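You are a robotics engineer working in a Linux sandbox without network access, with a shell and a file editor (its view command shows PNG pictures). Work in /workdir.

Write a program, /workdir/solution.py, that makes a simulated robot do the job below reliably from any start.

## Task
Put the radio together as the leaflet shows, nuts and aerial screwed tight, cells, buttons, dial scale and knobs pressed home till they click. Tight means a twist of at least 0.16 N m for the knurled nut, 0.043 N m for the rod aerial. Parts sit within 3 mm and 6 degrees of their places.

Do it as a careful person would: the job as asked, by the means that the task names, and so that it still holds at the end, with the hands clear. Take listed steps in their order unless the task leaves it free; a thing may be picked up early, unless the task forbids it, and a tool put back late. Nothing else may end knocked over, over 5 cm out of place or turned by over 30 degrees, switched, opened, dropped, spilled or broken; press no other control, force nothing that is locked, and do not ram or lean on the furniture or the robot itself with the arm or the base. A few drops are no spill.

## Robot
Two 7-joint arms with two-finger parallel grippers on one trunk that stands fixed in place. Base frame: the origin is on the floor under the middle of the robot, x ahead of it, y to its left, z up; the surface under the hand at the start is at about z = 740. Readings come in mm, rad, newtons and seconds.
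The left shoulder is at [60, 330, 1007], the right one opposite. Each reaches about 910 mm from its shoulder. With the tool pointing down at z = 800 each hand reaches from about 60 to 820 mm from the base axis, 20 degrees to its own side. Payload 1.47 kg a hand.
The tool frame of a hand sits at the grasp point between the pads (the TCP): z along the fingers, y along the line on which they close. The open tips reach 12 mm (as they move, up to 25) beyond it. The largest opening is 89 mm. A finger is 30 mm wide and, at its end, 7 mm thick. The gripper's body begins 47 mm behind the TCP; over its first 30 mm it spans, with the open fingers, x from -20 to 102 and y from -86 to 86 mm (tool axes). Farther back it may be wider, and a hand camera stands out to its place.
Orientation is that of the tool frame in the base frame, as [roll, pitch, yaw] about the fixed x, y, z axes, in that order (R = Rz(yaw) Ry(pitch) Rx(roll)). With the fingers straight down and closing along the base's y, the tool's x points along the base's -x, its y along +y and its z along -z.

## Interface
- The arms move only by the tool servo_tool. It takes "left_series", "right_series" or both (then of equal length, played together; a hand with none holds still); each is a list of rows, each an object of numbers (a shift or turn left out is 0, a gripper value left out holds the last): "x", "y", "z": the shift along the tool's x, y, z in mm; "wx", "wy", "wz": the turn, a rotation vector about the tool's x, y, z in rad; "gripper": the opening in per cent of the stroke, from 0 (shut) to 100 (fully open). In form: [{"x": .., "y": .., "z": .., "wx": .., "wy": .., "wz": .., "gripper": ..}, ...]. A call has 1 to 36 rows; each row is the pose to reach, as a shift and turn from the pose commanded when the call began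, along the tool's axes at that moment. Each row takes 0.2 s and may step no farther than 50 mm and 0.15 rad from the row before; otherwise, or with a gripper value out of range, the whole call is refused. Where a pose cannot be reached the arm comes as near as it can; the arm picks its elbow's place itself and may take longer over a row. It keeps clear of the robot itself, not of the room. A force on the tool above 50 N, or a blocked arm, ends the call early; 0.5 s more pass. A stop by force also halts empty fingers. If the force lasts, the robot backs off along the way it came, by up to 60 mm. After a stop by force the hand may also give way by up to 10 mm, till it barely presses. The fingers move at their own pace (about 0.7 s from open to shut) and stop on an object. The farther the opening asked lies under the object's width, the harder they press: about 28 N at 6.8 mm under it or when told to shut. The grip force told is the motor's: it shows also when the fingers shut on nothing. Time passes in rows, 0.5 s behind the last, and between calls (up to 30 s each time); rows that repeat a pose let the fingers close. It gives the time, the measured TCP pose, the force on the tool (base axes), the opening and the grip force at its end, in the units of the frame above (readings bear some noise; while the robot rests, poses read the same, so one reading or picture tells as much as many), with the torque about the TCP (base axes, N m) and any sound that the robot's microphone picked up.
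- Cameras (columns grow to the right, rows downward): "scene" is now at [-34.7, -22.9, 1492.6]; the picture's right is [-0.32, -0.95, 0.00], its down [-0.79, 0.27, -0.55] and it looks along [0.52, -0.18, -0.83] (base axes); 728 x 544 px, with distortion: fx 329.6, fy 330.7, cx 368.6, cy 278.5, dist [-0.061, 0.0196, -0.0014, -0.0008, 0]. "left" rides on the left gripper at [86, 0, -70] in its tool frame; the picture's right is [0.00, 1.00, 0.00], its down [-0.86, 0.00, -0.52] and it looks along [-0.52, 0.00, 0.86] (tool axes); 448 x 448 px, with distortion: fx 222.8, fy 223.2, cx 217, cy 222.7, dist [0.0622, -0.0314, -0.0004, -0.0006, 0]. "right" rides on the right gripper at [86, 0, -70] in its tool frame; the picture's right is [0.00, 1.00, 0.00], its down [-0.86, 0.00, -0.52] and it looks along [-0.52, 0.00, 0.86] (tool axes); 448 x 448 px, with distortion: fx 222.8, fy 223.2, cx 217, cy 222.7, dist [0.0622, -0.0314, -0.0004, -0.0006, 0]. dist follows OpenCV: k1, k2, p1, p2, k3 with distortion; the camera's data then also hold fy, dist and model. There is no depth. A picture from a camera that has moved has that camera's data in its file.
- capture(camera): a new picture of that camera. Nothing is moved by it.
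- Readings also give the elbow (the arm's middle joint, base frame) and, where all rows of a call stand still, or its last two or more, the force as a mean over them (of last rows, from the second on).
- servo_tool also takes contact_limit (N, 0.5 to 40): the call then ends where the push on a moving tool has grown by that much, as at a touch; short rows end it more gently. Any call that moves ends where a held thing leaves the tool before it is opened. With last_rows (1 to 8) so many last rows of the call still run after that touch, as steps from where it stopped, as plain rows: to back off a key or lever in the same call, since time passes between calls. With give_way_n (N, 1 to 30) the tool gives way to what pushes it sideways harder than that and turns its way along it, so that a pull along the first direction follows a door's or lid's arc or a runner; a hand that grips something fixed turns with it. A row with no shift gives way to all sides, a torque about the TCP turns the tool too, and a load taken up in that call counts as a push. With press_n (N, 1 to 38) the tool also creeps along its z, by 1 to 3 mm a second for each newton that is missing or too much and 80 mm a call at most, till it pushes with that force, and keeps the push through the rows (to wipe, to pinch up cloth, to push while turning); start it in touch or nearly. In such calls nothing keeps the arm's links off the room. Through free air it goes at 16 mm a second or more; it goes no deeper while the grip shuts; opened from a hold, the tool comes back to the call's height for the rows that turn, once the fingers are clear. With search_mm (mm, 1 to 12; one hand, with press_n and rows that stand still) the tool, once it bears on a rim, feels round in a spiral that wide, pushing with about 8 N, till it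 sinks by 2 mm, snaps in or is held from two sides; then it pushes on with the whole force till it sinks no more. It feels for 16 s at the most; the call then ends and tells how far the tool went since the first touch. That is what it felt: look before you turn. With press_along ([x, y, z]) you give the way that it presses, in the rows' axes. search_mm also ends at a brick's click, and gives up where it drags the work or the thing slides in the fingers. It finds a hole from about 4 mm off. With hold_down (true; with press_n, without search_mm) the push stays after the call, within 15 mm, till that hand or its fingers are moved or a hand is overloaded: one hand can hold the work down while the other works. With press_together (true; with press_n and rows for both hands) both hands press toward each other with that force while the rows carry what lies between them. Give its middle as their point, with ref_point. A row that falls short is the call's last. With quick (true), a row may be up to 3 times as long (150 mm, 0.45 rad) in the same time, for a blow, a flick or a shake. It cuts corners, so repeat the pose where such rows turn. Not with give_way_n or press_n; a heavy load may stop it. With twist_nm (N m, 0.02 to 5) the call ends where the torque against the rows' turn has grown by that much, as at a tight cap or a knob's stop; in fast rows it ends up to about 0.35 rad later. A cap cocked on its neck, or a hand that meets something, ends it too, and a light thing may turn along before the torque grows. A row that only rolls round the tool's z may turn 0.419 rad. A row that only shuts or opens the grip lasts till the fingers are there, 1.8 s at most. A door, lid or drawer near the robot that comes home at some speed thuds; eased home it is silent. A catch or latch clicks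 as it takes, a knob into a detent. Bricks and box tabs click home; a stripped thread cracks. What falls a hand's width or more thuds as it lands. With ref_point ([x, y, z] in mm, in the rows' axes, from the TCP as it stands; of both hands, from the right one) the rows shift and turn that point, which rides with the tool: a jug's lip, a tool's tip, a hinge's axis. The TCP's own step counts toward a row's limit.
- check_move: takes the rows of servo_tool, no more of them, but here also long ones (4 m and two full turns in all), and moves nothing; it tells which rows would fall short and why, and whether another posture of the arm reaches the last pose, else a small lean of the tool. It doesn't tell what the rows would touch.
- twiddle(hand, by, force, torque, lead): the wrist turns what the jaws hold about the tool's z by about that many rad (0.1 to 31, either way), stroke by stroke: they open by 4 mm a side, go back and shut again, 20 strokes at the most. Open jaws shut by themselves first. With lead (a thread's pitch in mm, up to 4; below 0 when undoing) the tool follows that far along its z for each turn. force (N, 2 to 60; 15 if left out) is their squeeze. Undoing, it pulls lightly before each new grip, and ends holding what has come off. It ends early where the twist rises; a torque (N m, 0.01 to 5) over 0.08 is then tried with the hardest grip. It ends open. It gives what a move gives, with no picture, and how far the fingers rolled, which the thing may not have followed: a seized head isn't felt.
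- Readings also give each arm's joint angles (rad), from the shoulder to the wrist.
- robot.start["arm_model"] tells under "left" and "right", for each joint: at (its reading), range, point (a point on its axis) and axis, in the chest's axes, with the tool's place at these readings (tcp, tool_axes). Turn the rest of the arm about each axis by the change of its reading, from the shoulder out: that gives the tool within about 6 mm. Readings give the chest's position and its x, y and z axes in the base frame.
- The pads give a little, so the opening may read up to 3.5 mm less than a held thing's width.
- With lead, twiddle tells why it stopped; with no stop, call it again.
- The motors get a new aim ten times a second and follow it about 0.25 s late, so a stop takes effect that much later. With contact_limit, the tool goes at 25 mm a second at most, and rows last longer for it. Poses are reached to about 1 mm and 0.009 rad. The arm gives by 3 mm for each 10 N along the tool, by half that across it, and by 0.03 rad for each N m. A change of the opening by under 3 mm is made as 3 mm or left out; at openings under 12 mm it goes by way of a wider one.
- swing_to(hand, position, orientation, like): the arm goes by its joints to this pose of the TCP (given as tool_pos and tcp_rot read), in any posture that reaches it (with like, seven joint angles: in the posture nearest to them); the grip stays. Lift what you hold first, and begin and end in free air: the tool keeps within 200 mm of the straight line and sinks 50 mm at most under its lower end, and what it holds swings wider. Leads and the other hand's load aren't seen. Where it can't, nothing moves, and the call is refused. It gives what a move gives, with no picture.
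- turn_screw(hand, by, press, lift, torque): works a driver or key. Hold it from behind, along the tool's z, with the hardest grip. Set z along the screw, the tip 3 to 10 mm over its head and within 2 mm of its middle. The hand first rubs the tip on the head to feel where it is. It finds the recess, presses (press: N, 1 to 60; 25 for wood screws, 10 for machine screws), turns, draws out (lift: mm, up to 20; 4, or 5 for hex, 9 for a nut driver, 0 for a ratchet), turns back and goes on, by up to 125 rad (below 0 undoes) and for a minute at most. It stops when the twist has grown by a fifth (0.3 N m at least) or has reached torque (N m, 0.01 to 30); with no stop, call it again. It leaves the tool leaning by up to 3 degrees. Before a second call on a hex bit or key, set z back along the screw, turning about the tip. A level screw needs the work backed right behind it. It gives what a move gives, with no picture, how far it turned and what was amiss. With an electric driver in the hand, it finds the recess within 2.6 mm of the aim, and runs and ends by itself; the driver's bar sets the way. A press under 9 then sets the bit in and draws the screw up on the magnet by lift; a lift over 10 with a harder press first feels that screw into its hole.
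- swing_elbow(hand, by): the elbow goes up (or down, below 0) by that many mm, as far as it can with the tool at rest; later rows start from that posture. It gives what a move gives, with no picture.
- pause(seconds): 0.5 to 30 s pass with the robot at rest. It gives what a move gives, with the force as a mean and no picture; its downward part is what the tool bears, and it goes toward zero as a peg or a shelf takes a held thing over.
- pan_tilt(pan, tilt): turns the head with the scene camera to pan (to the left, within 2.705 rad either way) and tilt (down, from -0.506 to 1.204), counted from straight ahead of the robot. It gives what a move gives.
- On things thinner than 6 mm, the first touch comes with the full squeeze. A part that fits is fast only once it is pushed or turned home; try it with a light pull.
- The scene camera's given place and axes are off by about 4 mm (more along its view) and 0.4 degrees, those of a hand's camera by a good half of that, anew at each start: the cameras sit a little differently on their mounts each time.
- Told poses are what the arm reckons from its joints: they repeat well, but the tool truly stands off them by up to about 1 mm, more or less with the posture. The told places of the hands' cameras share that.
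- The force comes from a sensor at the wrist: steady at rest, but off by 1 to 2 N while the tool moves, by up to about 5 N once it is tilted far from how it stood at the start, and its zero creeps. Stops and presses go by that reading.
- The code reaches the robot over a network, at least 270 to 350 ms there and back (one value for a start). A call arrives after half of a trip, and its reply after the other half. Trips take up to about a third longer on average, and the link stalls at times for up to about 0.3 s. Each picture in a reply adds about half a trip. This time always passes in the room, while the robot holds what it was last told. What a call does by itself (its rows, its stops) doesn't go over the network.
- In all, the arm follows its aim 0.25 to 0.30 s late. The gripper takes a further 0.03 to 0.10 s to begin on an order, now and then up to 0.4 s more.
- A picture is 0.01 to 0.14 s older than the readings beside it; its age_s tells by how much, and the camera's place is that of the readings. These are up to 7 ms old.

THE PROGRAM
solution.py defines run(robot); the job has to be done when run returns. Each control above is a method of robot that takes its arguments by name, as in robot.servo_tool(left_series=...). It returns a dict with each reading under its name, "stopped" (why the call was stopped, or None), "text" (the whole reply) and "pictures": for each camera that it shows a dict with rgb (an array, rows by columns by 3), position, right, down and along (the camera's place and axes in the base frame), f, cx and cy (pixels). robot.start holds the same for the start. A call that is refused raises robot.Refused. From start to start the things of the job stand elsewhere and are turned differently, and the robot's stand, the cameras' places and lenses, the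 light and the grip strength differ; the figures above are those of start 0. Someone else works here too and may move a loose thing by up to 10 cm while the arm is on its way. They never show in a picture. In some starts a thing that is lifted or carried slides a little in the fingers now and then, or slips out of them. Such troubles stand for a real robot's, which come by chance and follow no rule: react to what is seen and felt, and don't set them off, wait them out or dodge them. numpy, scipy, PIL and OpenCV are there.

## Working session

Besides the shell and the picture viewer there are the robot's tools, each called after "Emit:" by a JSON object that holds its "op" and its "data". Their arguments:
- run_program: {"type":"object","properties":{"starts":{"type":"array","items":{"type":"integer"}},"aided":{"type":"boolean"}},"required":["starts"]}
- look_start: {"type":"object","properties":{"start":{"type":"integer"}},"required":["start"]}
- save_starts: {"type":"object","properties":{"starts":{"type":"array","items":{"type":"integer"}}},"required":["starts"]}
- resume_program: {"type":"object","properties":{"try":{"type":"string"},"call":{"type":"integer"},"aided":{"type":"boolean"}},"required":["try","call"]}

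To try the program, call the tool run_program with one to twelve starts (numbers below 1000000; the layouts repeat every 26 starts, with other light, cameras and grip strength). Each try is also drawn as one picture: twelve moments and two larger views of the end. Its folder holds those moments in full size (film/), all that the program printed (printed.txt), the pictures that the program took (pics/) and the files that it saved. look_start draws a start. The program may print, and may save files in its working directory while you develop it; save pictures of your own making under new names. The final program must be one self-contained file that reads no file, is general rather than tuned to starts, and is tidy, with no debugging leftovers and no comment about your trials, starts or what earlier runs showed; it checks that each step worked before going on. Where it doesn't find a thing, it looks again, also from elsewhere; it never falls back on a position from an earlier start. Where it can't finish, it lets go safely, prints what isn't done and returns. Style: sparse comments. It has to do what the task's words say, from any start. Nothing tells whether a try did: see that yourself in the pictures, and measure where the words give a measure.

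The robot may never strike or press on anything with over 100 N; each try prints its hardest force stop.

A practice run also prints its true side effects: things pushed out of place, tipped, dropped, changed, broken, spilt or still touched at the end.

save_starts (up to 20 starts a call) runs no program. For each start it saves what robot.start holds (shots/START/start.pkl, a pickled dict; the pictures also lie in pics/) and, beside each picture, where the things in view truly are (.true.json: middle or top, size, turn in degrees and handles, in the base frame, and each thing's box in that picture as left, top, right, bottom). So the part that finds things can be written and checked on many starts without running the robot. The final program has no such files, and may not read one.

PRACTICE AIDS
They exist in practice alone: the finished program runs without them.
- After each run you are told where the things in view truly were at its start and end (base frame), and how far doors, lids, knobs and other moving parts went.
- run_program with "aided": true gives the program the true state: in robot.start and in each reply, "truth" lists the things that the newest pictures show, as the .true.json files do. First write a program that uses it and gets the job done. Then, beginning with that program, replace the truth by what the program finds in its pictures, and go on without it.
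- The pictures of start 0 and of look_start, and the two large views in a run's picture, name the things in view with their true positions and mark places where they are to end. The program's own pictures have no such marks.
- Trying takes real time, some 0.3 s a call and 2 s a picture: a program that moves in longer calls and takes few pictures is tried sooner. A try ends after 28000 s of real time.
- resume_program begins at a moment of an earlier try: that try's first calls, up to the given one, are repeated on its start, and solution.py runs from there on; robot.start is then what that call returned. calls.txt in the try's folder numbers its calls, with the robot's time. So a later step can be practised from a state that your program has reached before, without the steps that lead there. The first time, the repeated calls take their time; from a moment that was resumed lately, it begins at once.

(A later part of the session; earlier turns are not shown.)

Emit:
{"op": "run_program", "data": {"starts": [35,36,37,38,42,48,49,50,53]}}

```text
start 35: the program ran to its end; ended at 1781 s after 779 calls; force stops 0; side effects: none; picture: runs/036_start35/film.png
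truly, at the start (base frame, mm): radio chassis middle [439.0, -344.0, 796.0], turned -112.0 degrees; transformer middle [584.0, 50.0, 759.0], turned 137.0 degrees; square speaker middle [689.0, 198.0, 750.0], turned -172.0 degrees; amplifier board middle [654.0, -13.0, 783.0], turned -90.0 degrees; tuner board middle [655.0, -89.0, 778.0], turned -90.0 degrees; ferrite rod middle [518.0, 98.0, 754.0], turned -98.0 degrees; radio cabinet middle [606.0, -546.0, 784.0], turned -82.0 degrees; control panel middle [428.0, -600.0, 750.0], turned 89.0 degrees; carrying handle middle [625.0, -221.0, 758.0], turned 8.0 degrees; radio cell middle [638.0, 171.0, 753.0], turned -50.0 degrees; radio cell middle [705.0, -77.0, 753.0], turned -104.0 degrees; radio cell middle [409.0, -48.0, 753.0], turned 147.0 degrees; knurled nut middle [770.0, 66.0, 746.0], turned -42.0 degrees; knurled nut middle [469.0, -9.0, 754.0], turned -98.0 degrees; red band button middle [551.0, -98.0, 754.0], turned 164.0 degrees; yellow band button middle [700.0, -173.0, 746.0], turned 129.0 degrees
truly, at the end (base frame, mm): radio chassis middle [440.0, -345.0, 796.0], turned -111.0 degrees; radio cabinet middle [440.0, -345.0, 790.0], turned -111.0 degrees; control panel middle [439.0, -346.0, 839.0], turned -111.0 degrees; carrying handle middle [440.0, -346.0, 856.0], turned 69.0 degrees; knurled nut middle [413.0, -415.0, 848.0], turned -148.0 degrees; knurled nut middle [467.0, -275.0, 848.0], turned -160.0 degrees; red band button middle [486.0, -306.0, 845.0], turned 54.0 degrees; yellow band button middle [476.0, -330.0, 845.0], turned 157.0 degrees; blue band button middle [467.0, -354.0, 845.0], turned -33.0 degrees; volume knob middle [435.0, -280.0, 847.0], turned -93.0 degrees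; tuning knob middle [391.0, -391.0, 847.0], turned -162.0 degrees; dial scale middle [413.0, -335.0, 850.0], turned -111.0 degrees; rod aerial middle [450.0, -397.0, 895.0], turned -111.0 degrees; battery carton middle [455.0, 518.0, 748.0], turned -95.0 degrees; brown return box right front ear middle [438.0, 615.0, 741.0], turned to -0.0 degrees (shut 90.0, open 0.0); earphone case middle [580.0, 513.0, 750.0], turned -90.0 degrees
truly, parts that move: brown return box right front ear turns from 90 (shut) to 0 (open) degrees: -0 at the start, -0 to -0 on the way, -0 at the end
20 done; yellow button: the yellow button has slipped out of the right hand / dial scale: the dial scale has slipped out of the right hand ; real 3174 cpu 93 MB 454 calls 779 in calls 2976

start 36: the program ran to its end; ended at 1787 s after 783 calls; force stops 0; side effects: none; picture: runs/036_start36/film.png
truly, at the start (base frame, mm): radio chassis middle [540.0, -282.0, 796.0], turned -93.0 degrees; transformer middle [407.0, -76.0, 751.0], turned -83.0 degrees; square speaker middle [283.0, 143.0, 750.0], turned -137.0 degrees; amplifier board middle [654.0, -13.0, 783.0], turned -90.0 degrees; tuner board middle [655.0, -89.0, 778.0], turned -90.0 degrees; ferrite rod middle [413.0, -187.0, 746.0], turned -26.0 degrees; radio cabinet middle [667.0, -554.0, 784.0], turned 42.0 degrees; control panel middle [315.0, -374.0, 750.0], turned 56.0 degrees; carrying handle middle [653.0, -296.0, 758.0], turned -79.0 degrees; radio cell middle [549.0, -141.0, 761.0], turned -100.0 degrees; radio cell middle [702.0, 73.0, 758.0], turned -157.0 degrees; radio cell middle [774.0, 119.0, 753.0], turned 166.0 degrees; knurled nut middle [696.0, -120.0, 748.0], turned 146.0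 degrees; knurled nut middle [439.0, -280.0, 746.0], turned 19.0 degrees; red band button middle [501.0, 65.0, 754.0], turned -40.0 degrees; yellow band button middle [560.0, 215.0, 746.0], turned -11.0 degrees
truly, at the end (base frame, mm): radio chassis middle [539.0, -286.0, 796.0], turned -93.0 degrees; radio cabinet middle [539.0, -286.0, 790.0], turned -93.0 degrees; control panel middle [539.0, -286.0, 839.0], turned -93.0 degrees; carrying handle middle [539.0, -287.0, 856.0], turned 87.0 degrees; knurled nut middle [535.0, -361.0, 848.0], turned -91.0 degrees; knurled nut middle [543.0, -211.0, 848.0], turned -119.0 degrees; red band button middle [571.0, -234.0, 845.0], turned -81.0 degrees; volume knob middle [514.0, -225.0, 847.0], turned -78.0 degrees; tuning knob middle [508.0, -344.0, 847.0], turned -75.0 degrees; dial scale middle [511.0, -284.0, 850.0], turned -92.0 degrees; rod aerial middle [565.0, -331.0, 895.0], turned -104.0 degrees; battery carton middle [455.0, 518.0, 748.0], turned -95.0 degrees; brown return box right front ear middle [438.0, 615.0, 741.0], turned to -0.0 degrees (shut 90.0, open 0.0); earphone case middle [580.0, 513.0, 750.0], turned -90.0 degrees; brown return box right side middle [528.0, 615.0, 741.0], turned to 0.0 degrees (shut 90.0, open 0.0); brown return box inner wall middle [390.0, 728.0, 741.0], turned to 0.0 degrees (shut 90.0, open 0.0)
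truly, parts that move: brown return box right front ear turns from 90 (shut) to 0 (open) degrees: -0 at the start, -0 to -0 on the way, -0 at the end; brown return box right side turns from 90 (shut) to 0 (open) degrees: 0 at the start, 0 to 0 on the way, 0 at the end; brown return box inner wall turns from 90 (shut) to 0 (open) degrees: 0 at the start, 0 to 0 on the way, 0 at the end
20 done;  ; real 3243 cpu 107 MB 454 calls 783 in calls 3020

start 37: the program ran to its end; ended at 1856 s after 818 calls; force stops 0; side effects: none; picture: runs/036_start37/film.png
truly, at the start (base frame, mm): radio chassis middle [608.0, -351.0, 796.0], turned 66.0 degrees; transformer middle [339.0, 0.0, 751.0], turned -53.0 degrees; square speaker middle [691.0, 173.0, 750.0], turned -99.0 degrees; amplifier board middle [699.0, -20.0, 783.0], turned -90.0 degrees; tuner board middle [700.0, -96.0, 778.0], turned -90.0 degrees; ferrite rod middle [338.0, 130.0, 746.0], turned -44.0 degrees; radio cabinet middle [753.0, -603.0, 784.0], turned 124.0 degrees; control panel middle [561.0, -611.0, 750.0], turned 58.0 degrees; carrying handle middle [395.0, -331.0, 758.0], turned -45.0 degrees; radio cell middle [524.0, -49.0, 761.0], turned 20.0 degrees; radio cell middle [639.0, -145.0, 761.0], turned -73.0 degrees; radio cell middle [412.0, -86.0, 753.0], turned 107.0 degrees; knurled nut middle [770.0, 29.0, 746.0], turned -67.0 degrees; knurled nut middle [555.0, -220.0, 746.0], turned -145.0 degrees; red band button middle [498.0, -235.0, 746.0], turned -10.0 degrees; yellow band button middle [784.0, -151.0, 746.0], turned -49.0 degrees
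truly, at the end (base frame, mm): radio chassis middle [611.0, -353.0, 796.0], turned 65.0 degrees; radio cabinet middle [611.0, -353.0, 790.0], turned 65.0 degrees; control panel middle [611.0, -354.0, 839.0], turned 65.0 degrees; carrying handle middle [611.0, -353.0, 856.0], turned -115.0 degrees; knurled nut middle [642.0, -285.0, 848.0], turned -142.0 degrees; knurled nut middle [579.0, -422.0, 848.0], turned 173.0 degrees; red band button middle [562.0, -390.0, 845.0], turned -50.0 degrees; yellow band button middle [573.0, -367.0, 845.0], turned 64.0 degrees; blue band button middle [584.0, -343.0, 845.0], turned -126.0 degrees; volume knob middle [611.0, -420.0, 847.0], turned 62.0 degrees; tuning knob middle [662.0, -311.0, 847.0], turned -123.0 degrees; rod aerial middle [603.0, -301.0, 895.0], turned -12.0 degrees; battery carton middle [505.0, 518.0, 748.0], turned -95.0 degrees; brown return box right front ear middle [488.0, 615.0, 741.0], turned to -0.0 degrees (shut 90.0, open 0.0)
truly, parts that move: brown return box right front ear turns from 90 (shut) to 0 (open) degrees: -0 at the start, -0 to -0 on the way, -0 at the end
20 done; handle: the handle has slipped out of the right hand / aerial: the aerial has slipped out of the right hand / aerial: the aerial has slipped out of the left hand ; real 3222 cpu 105 MB 453 calls 818 in calls 3009

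start 38: the program ran to its end; ended at 1688 s after 740 calls; force stops 0; side effects: none; picture: runs/036_start38/film.png
truly, at the start (base frame, mm): radio chassis middle [538.0, -358.0, 796.0], turned -94.0 degrees; transformer middle [531.0, 179.0, 751.0], turned -72.0 degrees; square speaker middle [833.0, 34.0, 750.0], turned -111.0 degrees; amplifier board middle [695.0, -58.0, 783.0], turned -89.0 degrees; tuner board middle [697.0, -134.0, 778.0], turned -89.0 degrees; ferrite rod middle [384.0, -300.0, 746.0], turned -124.0 degrees; radio cabinet middle [781.0, -609.0, 784.0], turned 173.0 degrees; control panel middle [492.0, -625.0, 750.0], turned 119.0 degrees; carrying handle middle [661.0, -424.0, 758.0], turned -92.0 degrees; radio cell middle [604.0, 68.0, 761.0], turned 52.0 degrees; radio cell middle [358.0, -153.0, 753.0], turned -3.0 degrees; radio cell middle [714.0, -348.0, 753.0], turned 69.0 degrees; knurled nut middle [444.0, -409.0, 746.0], turned 39.0 degrees; knurled nut middle [661.0, 126.0, 746.0], turned 28.0 degrees; red band button middle [348.0, -75.0, 746.0], turned -124.0 degrees; yellow band button middle [367.0, -196.0, 746.0], turned 52.0 degrees
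truly, at the end (base frame, mm): radio chassis middle [539.0, -355.0, 796.0], turned -95.0 degrees; radio cabinet middle [539.0, -355.0, 790.0], turned -95.0 degrees; control panel middle [539.0, -355.0, 839.0], turned -95.0 degrees; carrying handle middle [540.0, -355.0, 856.0], turned 85.0 degrees; knurled nut middle [545.0, -280.0, 848.0], turned 176.0 degrees; knurled nut middle [533.0, -430.0, 848.0], turned -47.0 degrees; red band button middle [573.0, -304.0, 845.0], turned -172.0 degrees; volume knob middle [516.0, -293.0, 847.0], turned -116.0 degrees; tuning knob middle [506.0, -413.0, 847.0], turned -11.0 degrees; dial scale middle [511.0, -353.0, 850.0], turned -95.0 degrees; rod aerial middle [564.0, -401.0, 895.0], turned -93.0 degrees; battery carton middle [505.0, 468.0, 748.0], turned -95.0 degrees; brown return box right front ear middle [488.0, 565.0, 741.0], turned to -0.0 degrees (shut 90.0, open 0.0); brown return box inner wall middle [441.0, 678.0, 741.0], turned to 0.0 degrees (shut 90.0, open 0.0); brown return box wall top middle [465.0, 678.0, 741.0], turned to -0.0 degrees (shut 90.0, open 0.0); brown return box right side middle [578.0, 565.0, 741.0], turned to 0.0 degrees (shut 90.0, open 0.0)
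truly, parts that move: brown return box right front ear turns from 90 (shut) to 0 (open) degrees: -0 at the start, -0 to -0 on the way, -0 at the end; brown return box inner wall turns from 90 (shut) to 0 (open) degrees: 0 at the start, 0 to 0 on the way, 0 at the end; brown return box wall top turns from 90 (shut) to 0 (open) degrees: -0 at the start, -0 to -0 on the way, -0 at the end; brown return box right side turns from 90 (shut) to 0 (open) degrees: 0 at the start, 0 to 0 on the way, 0 at the end
20 done; speaker: the fingers found 0.0 mm, not the speaker / tuning knob: the left hand met something over the tuning knob ; real 2951 cpu 89 MB 451 calls 740 in calls 2760

start 42: the program ran to its end; ended at 1592 s after 701 calls; force stops 0; side effects: none; picture: runs/036_start42/film.png
truly, at the start (base frame, mm): radio chassis middle [485.0, -373.0, 796.0], turned -1.0 degrees; transformer middle [451.0, -66.0, 751.0], turned 127.0 degrees; square speaker middle [445.0, -246.0, 750.0], turned 153.0 degrees; amplifier board middle [704.0, -63.0, 783.0], turned -90.0 degrees; tuner board middle [705.0, -139.0, 778.0], turned -90.0 degrees; ferrite rod middle [542.0, 109.0, 747.0], turned 175.0 degrees; radio cabinet middle [823.0, -581.0, 784.0], turned 3.0 degrees; control panel middle [620.0, -563.0, 750.0], turned -97.0 degrees; carrying handle middle [704.0, -330.0, 758.0], turned 40.0 degrees; radio cell middle [601.0, -203.0, 761.0], turned 40.0 degrees; radio cell middle [596.0, 165.0, 753.0], turned 136.0 degrees; radio cell middle [731.0, 66.0, 761.0], turned -167.0 degrees; knurled nut middle [739.0, -442.0, 746.0], turned -136.0 degrees; knurled nut middle [318.0, -90.0, 746.0], turned 33.0 degrees; red band button middle [655.0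, 103.0, 746.0], turned 14.0 degrees; yellow band button middle [768.0, -12.0, 746.0], turned -67.0 degrees
truly, at the end (base frame, mm): radio chassis middle [479.0, -377.0, 796.0], turned -3.0 degrees; radio cabinet middle [479.0, -376.0, 790.0], turned -3.0 degrees; control panel middle [479.0, -377.0, 839.0], turned -3.0 degrees; carrying handle middle [479.0, -377.0, 856.0], turned -3.0 degrees; knurled nut middle [404.0, -372.0, 848.0], turned -150.0 degrees; knurled nut middle [554.0, -381.0, 848.0], turned -24.0 degrees; red band button middle [426.0, -345.0, 845.0], turned 34.0 degrees; yellow band button middle [452.0, -346.0, 845.0], turned -151.0 degrees; blue band button middle [478.0, -348.0, 845.0], turned 31.0 degrees; volume knob middle [417.0, -402.0, 847.0], turned 9.0 degrees; tuning knob middle [537.0, -408.0, 847.0], turned 61.0 degrees; dial scale middle [477.0, -405.0, 850.0], turned -3.0 degrees; rod aerial middle [524.0, -350.0, 895.0], turned -95.0 degrees; battery carton middle [505.0, 468.0, 748.0], turned -95.0 degrees; brown return box right front ear middle [488.0, 565.0, 741.0], turned to -0.0 degrees (shut 90.0, open 0.0); brown return box inner wall middle [440.0, 678.0, 741.0], turned to 0.0 degrees (shut 90.0, open 0.0)
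truly, parts that move: brown return box right front ear turns from 90 (shut) to 0 (open) degrees: -0 at the start, -0 to -0 on the way, -0 at the end; brown return box inner wall turns from 90 (shut) to 0 (open) degrees: 0 at the start, 0 to 0 on the way, 0 at the end
20 done; panel: the panel has slipped out of the right hand ; real 2914 cpu 84 MB 453 calls 701 in calls 2722

start 48: the program ran to its end; ended at 1609 s after 697 calls; force stops 0; side effects: none; picture: runs/036_start48/film.png
truly, at the start (base frame, mm): radio chassis middle [561.0, -285.0, 796.0], turned -92.0 degrees; transformer middle [478.0, -128.0, 759.0], turned 164.0 degrees; square speaker middle [841.0, 80.0, 750.0], turned 65.0 degrees; amplifier board middle [654.0, -13.0, 783.0], turned -90.0 degrees; tuner board middle [655.0, -89.0, 778.0], turned -90.0 degrees; ferrite rod middle [713.0, 198.0, 746.0], turned -7.0 degrees; radio cabinet middle [721.0, -552.0, 784.0], turned 158.0 degrees; control panel middle [436.0, -506.0, 750.0], turned 79.0 degrees; carrying handle middle [720.0, -139.0, 758.0], turned 90.0 degrees; radio cell middle [670.0, -323.0, 753.0], turned 99.0 degrees; radio cell middle [298.0, -264.0, 753.0], turned 92.0 degrees; radio cell middle [312.0, 1.0, 753.0], turned -175.0 degrees; knurled nut middle [729.0, 88.0, 746.0], turned 8.0 degrees; knurled nut middle [435.0, -252.0, 746.0], turned -51.0 degrees; red band button middle [478.0, -267.0, 746.0], turned -14.0 degrees; yellow band button middle [479.0, -221.0, 746.0], turned 32.0 degrees
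truly, at the end (base frame, mm): radio chassis middle [560.0, -288.0, 796.0], turned -94.0 degrees; radio cabinet middle [561.0, -288.0, 790.0], turned -94.0 degrees; control panel middle [560.0, -287.0, 839.0], turned -94.0 degrees; carrying handle middle [560.0, -287.0, 856.0], turned 86.0 degrees; knurled nut middle [555.0, -363.0, 848.0], turned -88.0 degrees; knurled nut middle [566.0, -213.0, 848.0], turned -74.0 degrees; red band button middle [593.0, -236.0, 845.0], turned 176.0 degrees; volume knob middle [537.0, -226.0, 847.0], turned 94.0 degrees; tuning knob middle [528.0, -345.0, 847.0], turned 145.0 degrees; dial scale middle [532.0, -285.0, 850.0], turned -94.0 degrees; rod aerial middle [586.0, -334.0, 895.0], turned -113.0 degrees; battery carton middle [455.0, 518.0, 748.0], turned -95.0 degrees; brown return box right front ear middle [438.0, 615.0, 741.0], turned to -0.0 degrees (shut 90.0, open 0.0); earphone case middle [580.0, 513.0, 750.0], turned -90.0 degrees; brown return box right side middle [528.0, 615.0, 741.0], turned to 0.0 degrees (shut 90.0, open 0.0)
truly, parts that move: brown return box right front ear turns from 90 (shut) to 0 (open) degrees: -0 at the start, -0 to -0 on the way, -0 at the end; brown return box right side turns from 90 (shut) to 0 (open) degrees: 0 at the start, 0 to 0 on the way, 0 at the end
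20 done;  ; real 2979 cpu 88 MB 452 calls 697 in calls 2781

start 49: the program ran to its end; ended at 2132 s after 884 calls; force stops 0; side effects: none; picture: runs/036_start49/film.png
truly, at the start (base frame, mm): radio chassis middle [548.0, -311.0, 796.0], turned -89.0 degrees; transformer middle [411.0, -165.0, 751.0], turned -37.0 degrees; square speaker middle [496.0, -35.0, 757.0], turned 53.0 degrees; amplifier board middle [704.0, -13.0, 783.0], turned -90.0 degrees; tuner board middle [705.0, -89.0, 778.0], turned -90.0 degrees; ferrite rod middle [701.0, 181.0, 746.0], turned -49.0 degrees; radio cabinet middle [654.0, -517.0, 784.0], turned 109.0 degrees; control panel middle [402.0, -504.0, 750.0], turned 26.0 degrees; carrying handle middle [669.0, -304.0, 758.0], turned -107.0 degrees; radio cell middle [642.0, -129.0, 761.0], turned 10.0 degrees; radio cell middle [351.0, -65.0, 753.0], turned 16.0 degrees; radio cell middle [850.0, 65.0, 753.0], turned -99.0 degrees; knurled nut middle [747.0, -365.0, 746.0], turned 67.0 degrees; knurled nut middle [610.0, 34.0, 754.0], turned 160.0 degrees; red band button middle [595.0, -192.0, 746.0], turned 121.0 degrees; yellow band button middle [441.0, 123.0, 746.0], turned 2.0 degrees
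truly, at the end (base frame, mm): radio chassis middle [545.0, -313.0, 796.0], turned -92.0 degrees; ferrite rod middle [570.0, -314.0, 797.0], turned 88.0 degrees; radio cabinet middle [545.0, -313.0, 790.0], turned -92.0 degrees; control panel middle [545.0, -313.0, 839.0], turned -92.0 degrees; carrying handle middle [545.0, -313.0, 856.0], turned -92.0 degrees; knurled nut middle [548.0, -238.0, 848.0], turned 87.0 degrees; knurled nut middle [542.0, -388.0, 848.0], turned 114.0 degrees; red band button middle [575.0, -260.0, 845.0], turned -140.0 degrees; yellow band button middle [575.0, -286.0, 845.0], turned -52.0 degrees; volume knob middle [519.0, -252.0, 847.0], turned -171.0 degrees; tuning knob middle [515.0, -372.0, 847.0], turned 147.0 degrees; dial scale middle [517.0, -312.0, 850.0], turned -92.0 degrees; rod aerial middle [572.0, -358.0, 895.0], turned -105.0 degrees; battery carton middle [505.0, 518.0, 748.0], turned -95.0 degrees; brown return box right front ear middle [488.0, 615.0, 741.0], turned to -0.0 degrees (shut 90.0, open 0.0)
truly, parts that move: brown return box right front ear turns from 90 (shut) to 0 (open) degrees: -0 at the start, -0 to -0 on the way, -0 at the end
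20 done; cell: the cell has slipped out of the left hand / cell: the cell has slipped out of the right hand / cabinet: the cabinet does not go in / cabinet: the cabinet does not go in ; real 3601 cpu 100 MB 451 calls 884 in calls 3390

start 50: the program ran to its end; ended at 1681 s after 769 calls; force stops 0; side effects: none; picture: runs/036_start50/film.png
truly, at the start (base frame, mm): radio chassis middle [447.0, -328.0, 796.0], turned -10.0 degrees; transformer middle [660.0, 136.0, 751.0], turned 37.0 degrees; square speaker middle [575.0, -169.0, 758.0], turned 109.0 degrees; amplifier board middle [654.0, -63.0, 783.0], turned -90.0 degrees; tuner board middle [655.0, -139.0, 778.0], turned -90.0 degrees; ferrite rod middle [360.0, -222.0, 746.0], turned 20.0 degrees; radio cabinet middle [639.0, -585.0, 784.0], turned -85.0 degrees; control panel middle [468.0, -589.0, 750.0], turned -123.0 degrees; carrying handle middle [656.0, -373.0, 758.0], turned 85.0 degrees; radio cell middle [589.0, 66.0, 761.0], turned 32.0 degrees; radio cell middle [374.0, -52.0, 753.0], turned -20.0 degrees; radio cell middle [755.0, -29.0, 753.0], turned -111.0 degrees; knurled nut middle [596.0, -421.0, 746.0], turned 8.0 degrees; knurled nut middle [361.0, -416.0, 746.0], turned 1.0 degrees; red band button middle [835.0, -128.0, 746.0], turned 97.0 degrees; yellow band button middle [384.0, 144.0, 746.0], turned -116.0 degrees
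truly, at the end (base frame, mm): radio chassis middle [447.0, -327.0, 796.0], turned -11.0 degrees; radio cabinet middle [447.0, -328.0, 790.0], turned -10.0 degrees; control panel middle [448.0, -328.0, 839.0], turned -11.0 degrees; carrying handle middle [448.0, -328.0, 856.0], turned 169.0 degrees; knurled nut middle [521.0, -341.0, 848.0], turned -11.0 degrees; knurled nut middle [373.0, -314.0, 848.0], turned 53.0 degrees; red band button middle [400.0, -290.0, 845.0], turned 0.0 degrees; yellow band button middle [425.0, -294.0, 845.0], turned -96.0 degrees; blue band button middle [451.0, -299.0, 845.0], turned 108.0 degrees; volume knob middle [383.0, -345.0, 847.0], turned -112.0 degrees; tuning knob middle [501.0, -366.0, 847.0], turned 132.0 degrees; dial scale middle [442.0, -355.0, 850.0], turned -11.0 degrees; rod aerial middle [496.0, -307.0, 895.0], turned -99.0 degrees; battery carton middle [455.0, 468.0, 748.0], turned -95.0 degrees; brown return box right front ear middle [438.0, 565.0, 741.0], turned to -0.0 degrees (shut 90.0, open 0.0); brown return box right side middle [528.0, 565.0, 741.0], turned to 0.0 degrees (shut 90.0, open 0.0)
truly, parts that move: brown return box right front ear turns from 90 (shut) to 0 (open) degrees: -0 at the start, -0 to -0 on the way, -0 at the end; brown return box right side turns from 90 (shut) to 0 (open) degrees: 0 at the start, 0 to 0 on the way, 0 at the end
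20 done; handle: the handle has slipped out of the right hand / handle: the handle has slipped out of the right hand / volume knob: the volume knob has slipped out of the right hand ; real 3054 cpu 125 MB 454 calls 769 in calls 2811

start 53: the program ran to its end; ended at 2047 s after 990 calls; force stops 0; side effects: none; picture: runs/036_start53/film.png
truly, at the start (base frame, mm): radio chassis middle [440.0, -455.0, 796.0], turned -162.0 degrees; transformer middle [705.0, -51.0, 751.0], turned 4.0 degrees; square speaker middle [755.0, 4.0, 750.0], turned 37.0 degrees; amplifier board middle [654.0, -113.0, 783.0], turned -90.0 degrees; tuner board middle [655.0, -189.0, 778.0], turned -90.0 degrees; ferrite rod middle [739.0, -243.0, 746.0], turned -79.0 degrees; radio cabinet middle [657.0, -698.0, 784.0], turned -41.0 degrees; control panel middle [382.0, -667.0, 750.0], turned -138.0 degrees; carrying handle middle [654.0, -407.0, 758.0], turned -94.0 degrees; radio cell middle [335.0, -75.0, 753.0], turned -140.0 degrees; radio cell middle [606.0, -231.0, 761.0], turned 173.0 degrees; radio cell middle [593.0, 103.0, 753.0], turned -7.0 degrees; knurled nut middle [704.0, -118.0, 746.0], turned 39.0 degrees; knurled nut middle [476.0, 52.0, 746.0], turned 94.0 degrees; red band button middle [330.0, -7.0, 746.0], turned 137.0 degrees; yellow band button middle [515.0, -11.0, 754.0], turned -126.0 degrees
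truly, at the end (base frame, mm): radio chassis middle [438.0, -451.0, 796.0], turned -164.0 degrees; amplifier board middle [399.0, -454.0, 786.0], turned -164.0 degrees; radio cabinet middle [438.0, -451.0, 790.0], turned -164.0 degrees; control panel middle [438.0, -450.0, 839.0], turned -164.0 degrees; carrying handle middle [438.0, -450.0, 856.0], turned 16.0 degrees; knurled nut middle [510.0, -430.0, 848.0], turned -162.0 degrees; knurled nut middle [366.0, -471.0, 848.0], turned 18.0 degrees; red band button middle [498.0, -463.0, 845.0], turned 5.0 degrees; yellow band button middle [473.0, -470.0, 845.0], turned 128.0 degrees; blue band button middle [448.0, -478.0, 845.0], turned 79.0 degrees; volume knob middle [488.0, -407.0, 847.0], turned 5.0 degrees; tuning knob middle [373.0, -440.0, 847.0], turned -17.0 degrees; dial scale middle [430.0, -423.0, 850.0], turned -164.0 degrees; rod aerial middle [404.0, -490.0, 895.0], turned -93.0 degrees; battery carton middle [455.0, 418.0, 748.0], turned -95.0 degrees; brown return box right front ear middle [438.0, 515.0, 741.0], turned to -0.0 degrees (shut 90.0, open 0.0)
truly, parts that move: brown return box right front ear turns from 90 (shut) to 0 (open) degrees: -0 at the start, -0 to -0 on the way, -0 at the end
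20 done; transformer: the transformer has slipped out of the right hand / transformer: the left hand met something over the transformer / transformer: the speaker has slipped out of the left hand / transformer: the transformer has slipped out of the right hand / speaker: the speaker has slipped out of the right hand / speaker: the speaker has slipped out of the right hand / cell: the cell has slipped out o ; real 3419 cpu 130 MB 444 calls 990 in calls 3190
```

```bash
cd /workdir && ls && ls runs | tail -20 && cat build.py && cat show.sh && diff -r src tmp/src_036 && echo same
```

```text
an.py
ba.py
build.py
cam.py
cs.py
devlog.py
dl.py
dv.py
dz.py
e1.py
e2.py
e3.py
e4.py
e5.py
e6.py
e7.py
e8.py
e9.py
ed.py
f1.py
f2.py
f3.py
fr.py
ins.py
lf.py
loc.py
low.py
mf.py
mkdrop.py
mont.py
ortho.py
ov.py
pics
q.py
q2.py
runs
shots
show.sh
slips.py
solution.py
sq.sh
src
start0
t1.py
t10.py
t2.py
t3.py
t4.py
t5.py
t6.py
t7.py
t8.py
t9.py
tab.py
tmp
xlib.py
033_start29
033_start30
033_start31
033_start32
033_start33
033_start34
034_start10
034_start11
034_start7
034_start9
035_start32
036_start35
036_start36
036_start37
036_start38
036_start42
036_start48
036_start49
036_start50
036_start53
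"""build.py final | build.py [until] [run state] [experiment file]"""
import sys,glob,pickle,zlib,base64
src=''.join(open(f).read() for f in sorted(glob.glob('src/*.py')))
a=sys.argv[1:]
if a[:1]==['final']:
    src=''.join(l for l in src.splitlines(True) if not l.rstrip().endswith('# dev'))
else:
    resume=None
    if len(a)>2 and a[1]!='-':
        run=sorted(glob.glob(f'runs/{a[1]}*'))[0]
        start,states=pickle.load(open(run+'/states.pkl','rb')); s=dict(states[a[2]],start=start,step=int(a[2].split('r')[0].rstrip('h')),again='r' in a[2])
        resume=base64.b64encode(zlib.compress(pickle.dumps(s))).decode(); print('resume',run,'call',s['n'])
    src+=f'\n\nUNTIL = {a[0] if a else 99}\nRESUME = {resume!r}\n'+open('devlog.py').read()+(open(a[3]).read() if len(a)>3 else '')
open('solution.py','w').write(src); compile(src,'solution.py','exec')
#!/bin/bash
# show.sh run [from] [to]: compact view of dev.txt (ALL=1 shows plain moves too)
f=$(ls -d runs/$1* | head -1)/dev.txt
awk -v a="$2" -v b="$3" 'on&&b!=""&&index($0,b){print;exit} a==""||index($0,a){on=1} on' $f | grep -v '^STEP' | if [ -n "$CAP" ]; then cat; else grep -v '\] capture'; fi |
 sed -e "s/hardest press of base, trunk or arm so far: [0-9]* N//; s/stops so far: [0-9]*//; s/ | *$/ /; s/contact_limit/cl/; s/[{}',]//g; s/  */ /g; s/stopped in row \([0-9]*\) ([a-z]* hand): the force on the tool changed by as much as was asked.*got/TOUCH \1/; s/; the commanded pose is now//; s/\[ /[/g; s/ \]/]/g" |
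 if [ -n "$ALL" ]; then cat; else grep -v '^ \[[0-9]*\] .* w [-0-9.]* $'; fi | cut -c1-${W:-220}
same
```

```bash
cd /workdir && wc -l src/* && cat src/10_base.py src/30_parts.py
```

```text
    71 src/10_base.py
    15 src/15_colour.py
   110 src/20_shape.py
   143 src/30_parts.py
   121 src/40_arm.py
   418 src/50_vision.py
   167 src/60_world.py
   268 src/70_hand.py
   120 src/80_steps.py
   612 src/90_job.py
  2045 total
import collections
import functools
import itertools

import cv2
import numpy as np
from numpy.linalg import inv
from scipy.spatial import ConvexHull
from scipy.spatial.transform import Rotation

# Millimetres and radians throughout; a pose is a 4 x 4 matrix.
X, Y, Z = np.eye(3)
DEG = np.pi / 180


def unit(v):
    return v / np.maximum(np.linalg.norm(v, axis=-1, keepdims=True), 1e-12)


def rot(vector):
    return Rotation.from_rotvec(vector).as_matrix()


def rotvec(R):
    return Rotation.from_matrix(R).as_rotvec()


def pose(p=(0, 0, 0), R=np.eye(3)):
    T = np.eye(4)
    T[:3, :3], T[:3, 3] = R, p
    return T


def turn(axis, degrees):
    return pose(R=rot(axis * degrees * DEG))


def apply(T, points):
    return np.asarray(points, float) @ T[:3, :3].T + T[:3, 3]


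def shifted(T, by):
    return pose(by) @ T


def nudged(T, step):
    """T shifted by step[:3] and turned by step[3:] about its own origin, in the outer axes."""
    return pose(T[:3, 3] + step[:3], rot(step[3:]) @ T[:3, :3])


def step_between(A, B):
    return np.r_[B[:3, 3] - A[:3, 3], rotvec(B[:3, :3] @ A[:3, :3].T)]


def gap(A, B):
    """Distance in mm and angle in degrees between two poses."""
    step = step_between(A, B)
    return np.linalg.norm(step[:3]), np.linalg.norm(step[3:]) / DEG


def align(a, b):
    """The shortest turn that takes direction a to direction b."""
    axis = np.cross(a, b)
    if np.linalg.norm(axis) < 1e-9:
        return np.eye(3) if a @ b > 0 else rot(np.pi * unit(np.cross(a, X if abs(a[0]) < 0.9 else Y)))
    return rot(unit(axis) * np.arctan2(np.linalg.norm(axis), a @ b))


def heading(v):
    return np.arctan2(v[1], v[0]) / DEG

# ---------------------------------------------------------------- the kit
# A part's frame has x along its length, y toward the radio's back and z up as it rests on the table.

TABLE, TABLE_SIZE = 740.0, np.array([803, 1287])
SIDES = (-1, 1)
CELL_XS, STUD_XS, STEM_XS = (-53, 0, 53), (-75, 75), (-54, -28, -2)
DIAL_REST = slab(44, 14, 8, 16, (14, -36))


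def moved(T, solids):
    return [(apply(T, points), material) for points, material in solids]


def frame(x, y, wall, z0, z1, at):
    return [slab(wall, y, z0, z1, (at[0] + s * (x - wall) / 2, at[1])) for s in SIDES] + \
           [slab(x - 2 * wall, wall, z0, z1, (at[0], at[1] + s * (y - wall) / 2)) for s in SIDES]


def chassis_solids():
    grey = [np.r_[extrude(outline(169, 83, 6), 6, 9.5), extrude(outline(166, 80, 4.5), 9.5, 11)], *frame(28, 17, 1.6, 11, 15, (-42, 1))]
    marks = []
    for s in SIDES:
        grey += [slab(2.3, 16, 11, 36.5, (s * 79.5, 25)), slab(2.2, 16, 11, 51.6, (s * 26.5, 25))]
        grey += [slab(2.2, 2.6, 51.6, 63.5, (s * 26.5, 25 + t * 6.7)) for t in SIDES]
        for x, y, reach, depth, slot, top in ((-38, -34, 32, 9.7, 3.3, 42), (40, -28, 31, 8.3, 2.1, 37.5), (38, -3, 25, 8.3, 2.1, 37.5)):
            grey += [slab(6, (depth - slot) / 2, 11, top, (x + s * (reach - 3), y + t * (depth + slot) / 4)) for t in SIDES]
            grey.append(slab(2.5, slot, 11, top, (x + s * (reach - 1.25), y)))
    for x in CELL_XS:
        grey += [slab(6.7, 1.8, 11, 23.5, (x + s * 17.5, 25 + t * 14.2)) for s in SIDES for t in SIDES]
        marks += frame(34.4, 13.8, 1.9, 11, 11.15, (x - 0.8, 24.9))
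    return [(extrude(outline(178, 92, 10), 0, 6), 'grey'), *((solid, 'grey') for solid in grey), *((mark, 'plain') for mark in marks),
            *((lathe((2.9, 11), (2.9, 111.5), (1.9, 113), at=(x, 0), sides=16), 'steel') for x in STUD_XS)]


def cabinet_solids():
    outer, inner = outline(178, 92, 10), outline(170.6, 84.6, 6.3)
    return [*((extrude(np.array([outer[k - 1], outer[k], inner[k], inner[k - 1]]), 0, 88), 'maroon') for k in range(len(outer))),
            (box(-76, 76, -46.3, -46, 7.5, 80.5), 'olive')]


def panel_solids():
    solids = [(extrude(outline(178, 92, 10), 5.2, 9.2), 'cream'), (slab(160, 74, 0, 5.2), 'rough'), (slab(73.3, 23.3, 9.2, 20, (0, -28)), 'dark'),
              (disc(6.6, 9.2, 10, (44, 29)), 'steel'), (lathe((2, 9.2), (2, 17.5), (1, 19), at=(44, 29), sides=16), 'steel')]
    for x, colour in zip(STEM_XS, ('red', 'yellow', 'blue')):
        solids += [(slab(20, 16, 9.2, 9.35, (x, 29)), colour), (lathe((2.2, 9.2), (2.2, 15), (1.2, 16.5), at=(x, 29), sides=16), 'dark')]
    for s in SIDES:
        solids += [(disc(3.2, 9.2, 9.35, (s * 75, 0), 16), 'plain'), (disc(5.6, 9.2, 9.8, (s * 60, -28)), 'steel'),
                   (lathe((3, 9.2), (3, 18.5), (2, 20), at=(s * 60, -28), sides=16), 'steel')]
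    return solids


def handle_solids():
    solids = [(slab(73.3, 15.8, 31.7, 36.7), 'brown')]
    for s in SIDES:
        solids += [(slab(38, 16.2, 0, 4, (s * 67, 0)), 'steel'), (disc(3.25, 4, 4.15, (s * 75, 0), 16), 'plain'),
                   (np.array([(s * x, y, z) for x, z in ((48, 0), (50, 4), (35.2, 32), (32.7, 32)) for y in (-8.1, 8.1)]), 'steel')]
    return solids


def board_solids(width, height, colour):
    return [(slab(width, 1.6, 0, height), colour), (box(7 - width / 2, width / 2 - 7, -9.5, -0.8, 20, height - 20), 'rough')]


def tray_solids():
    rough = [slab(18, 4, 8, 13, (x, y)) for x in (-102, -19, 64) for y in (8, 35.5)] + [slab(22, 3, 8, 11, (-93, y)) for y in (-27, -47)]
    rough += [slab(8, 11, 8, 40, (x, 85)) for x in (-130, -72)] + [slab(48, 10, 8, 22, (-14, 87)), slab(60, 10, 8, 22, (62, 87))]
    return [(slab(289, 235, 0.5, 8), 'wood'), *((solid, 'rough') for solid in (DIAL_REST, disc(2.5, 8, 16, (122, 88), 8), *rough))]


def button_solids(colour):
    return [(lathe((7.85, 0), (7.85, 12), (7.3, 12.6)), colour)]


LYING = turn(Y, 90)
SOLIDS = {
    'chassis': chassis_solids(), 'cabinet': cabinet_solids(), 'panel': panel_solids(), 'handle': handle_solids(), 'tray': tray_solids(),
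    'leaflet': [*moved(turn(X, -29), [(box(-210, 210, 0, 1.5, 1, 300), 'paper')]),
                (np.array([(s * 207, y, z) for s in SIDES for y, z in ((4, 0), (194, 0), (147, 258))]), 'rough')],
    'transformer': [(slab(23.8, 12.6, 0, 21.8), 'iron'), (slab(13.6, 13.1, 5.8, 16), 'yellow')],
    'speaker': [(disc(12.95, 12.6, 20.35), 'dark'), (slab(57.8, 57.8, 0, 2.65), 'steel'), (lathe((21.9, 2.65), (12.8, 12.6)), 'steel'), (disc(26.7, -0.15, 0), 'dark')],
    'amplifier': board_solids(44, 70, 'amber'), 'tuner': board_solids(56, 60, 'green'),
    'cell': moved(LYING, [(disc(12.35, -24.7, 9.7), 'navy'), (disc(12.5, 9.7, 22.7), 'red'), (disc(3.6, 22.7, 24.7, sides=16), 'steel')]),
    'rod': moved(LYING, [(disc(6.15, -23.35, 23.35, sides=24), 'copper'), (disc(5, -50, 50, sides=24), 'dark')]),
    'nut': [(disc(6.55, 0, 4.1, sides=24), 'brass'), (disc(10.85, 4.1, 12.9), 'brass'), *((disc(3, z, z + 0.1, sides=16), 'plain') for z in (-0.1, 12.9))],
    'red button': button_solids('red'), 'yellow button': button_solids('yellow'), 'blue button': button_solids('blue'),
    'dial scale': [(slab(68, 18.1, 0, 3.5), 'ivory'), (slab(68, 1.7, 3.5, 3.65), 'plain'), (box(6.5, 8, -8.9, 8.9, 3.5, 3.8), 'red')],
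    'volume knob': [(lathe((10.72, 0), (10.72, 14), (9.35, 15.9)), 'dark')],
    'tuning knob': [(lathe((13.72, 0), (13.72, 14.1), (12.2, 16)), 'light')],
    'aerial': [(lathe((4.2, 101.4), (4.2, 106.6), (3.2, 108.6), sides=16), 'dark'),
               *((disc(r, z0, z1, sides=16), 'chrome') for r, z0, z1 in ((6.7, 0, 10.2), (4.5, 10.2, 95.3), (3.1, 95.3, 101.4)))]}
SOLIDS['radio'] = [(slab(178, 92, 0, 112), 'rough'), (slab(156, 16, 112, 135), 'rough')]
SOLIDS['case'] = [*moved(pose(6 * Z), SOLIDS['cabinet']), SOLIDS['chassis'][0], *SOLIDS['chassis'][-2:]]

# What is left out of searches, and what is taken for background, where that is not simply the thing's shape.
COVERS = {'tray': SOLIDS['tray'][-4:],
          'leaflet': [(apply(turn(X, lean), box(x, x + 43, 0, 1, z, z + 39)), 'paper')
                      for lean, length in ((-29, 300), (-89, 200)) for x in range(-215, 215, 43) for z in range(-2, length, 39)]}
GROUNDS = {'tray': [SOLIDS['tray'][0], (DIAL_REST, 'dark')]}
HOMES = {'amplifier': pose((-14, 87, 8)), 'tuner': pose((62, 87, 8)), 'aerial': pose((122, 88, 8)), 'dial scale': pose((14, -36, 16))}
BOARDS = ('amplifier', 'tuner')
FLAT = ('chassis', 'tray', 'leaflet')
CAPS = ('red button', 'yellow button', 'blue button', 'volume knob', 'tuning knob')
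ROUND, ROLLERS, TWO_WAY = (*CAPS, 'nut', 'aerial'), ('cell', 'rod'), ('chassis', 'cabinet', 'dial scale')
HEADINGS = dict.fromkeys(('tray', 'leaflet', *BOARDS), (-135, -45))
DECKS = {'tray': 8, 'chassis': 11, 'panel': 9.2}
ALOFT = TABLE + 10  # ground above this is the radio
# A patch that is red, unlike its twin half a turn away: its points, the way it faces and the redness that parts the two.
TELLS = {'cabinet': (np.array([(x, 46, z) for x in range(-63, 64, 14) for z in range(20, 71, 10)]), Y, 0.26),
         'dial scale': (np.array([(7.25, y, 3.8) for y in np.linspace(-7, 7, 60)]), Z, 0.38)}
# Components on a board's front that tell which way round it is: x, z and colour.
COMPONENTS = {'amplifier': ((0, 35, 'navy'), (-11, 46, 'navy'), (11, 24, 'copper')),
              'tuner': ((5.5, 35.5, 'navy'), (-5.5, 35.5, 'copper'), (-16.5, 24.5, 'copper'), (16.5, 35.5, 'dark'))}
# The ways in which a part can lie on the table, each as its direction that then points up.
UPS = {'transformer': (Z, X, -X, Y, -Y), 'speaker': (Z, -Z, np.array([0, 0.74, -0.67])), 'amplifier': (Y, -Y), 'tuner': (Y, -Y),
       'cell': (Z, X), 'rod': (Z,), 'cabinet': (Z, Y, -Y), 'panel': (Z,), 'handle': (Z, Y, -Y, -Z), 'dial scale': (Z, -Z), 'aerial': (X, -X),
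       **dict.fromkeys((*CAPS, 'nut'), (Z, X, -X, -Z))}


@functools.lru_cache(None)
def shape_of(kind):
    size = np.ptp(np.concatenate([points for points, _ in SOLIDS[kind]]), axis=0).max()
    return Shape(SOLIDS[kind], max(1.2, size / 60))


def fingertip(opening):
    """How far the fingers reach beyond the tool's point."""
    return np.sqrt(55 ** 2 - (opening / 2 - 9) ** 2) - 30.04


@functools.lru_cache(None)
def fingers(opening):
    pad, tip, knuckle = opening / 2, fingertip(opening), 58 + 0.32 * opening
    profiles = ((15.2, ((pad, tip), (pad + 7, tip), (pad + 7, tip - 12), (pad, tip - 12))),
                (15.6, ((pad, tip - 11), (pad + 12, tip - 11), (pad + 14, tip - 44), (pad, tip - 44))),
                (12, ((pad, tip - 42), (pad + 14, tip - 42), (pad + 28, tip - 48), (knuckle, tip - 59), (knuckle, -77), (20, -77), (min(pad, 20), -47))))
    return Shape([(np.array([(x, s * y, z) for y, z in profile for x in (-half, half)]), 'rough') for s in SIDES for half, profile in profiles], 3.0)


WRIST = Shape([(solid, 'rough') for solid in (
    np.r_[box(-20, 29, -52, 52, -47, -77), box(-21, 38, -53, 53, -77, -100)], slab(76, 106, -145, -90), disc(45, -260, -145, sides=16), box(-58, -33, -18, 18, -120, -80),
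    np.array([(x, y, z) for x, z in ((102, -77), (84, -62), (72, -72), (38, -115), (38, -128), (92, -90)) for y in (-20, 20)]))], 7.0)
```

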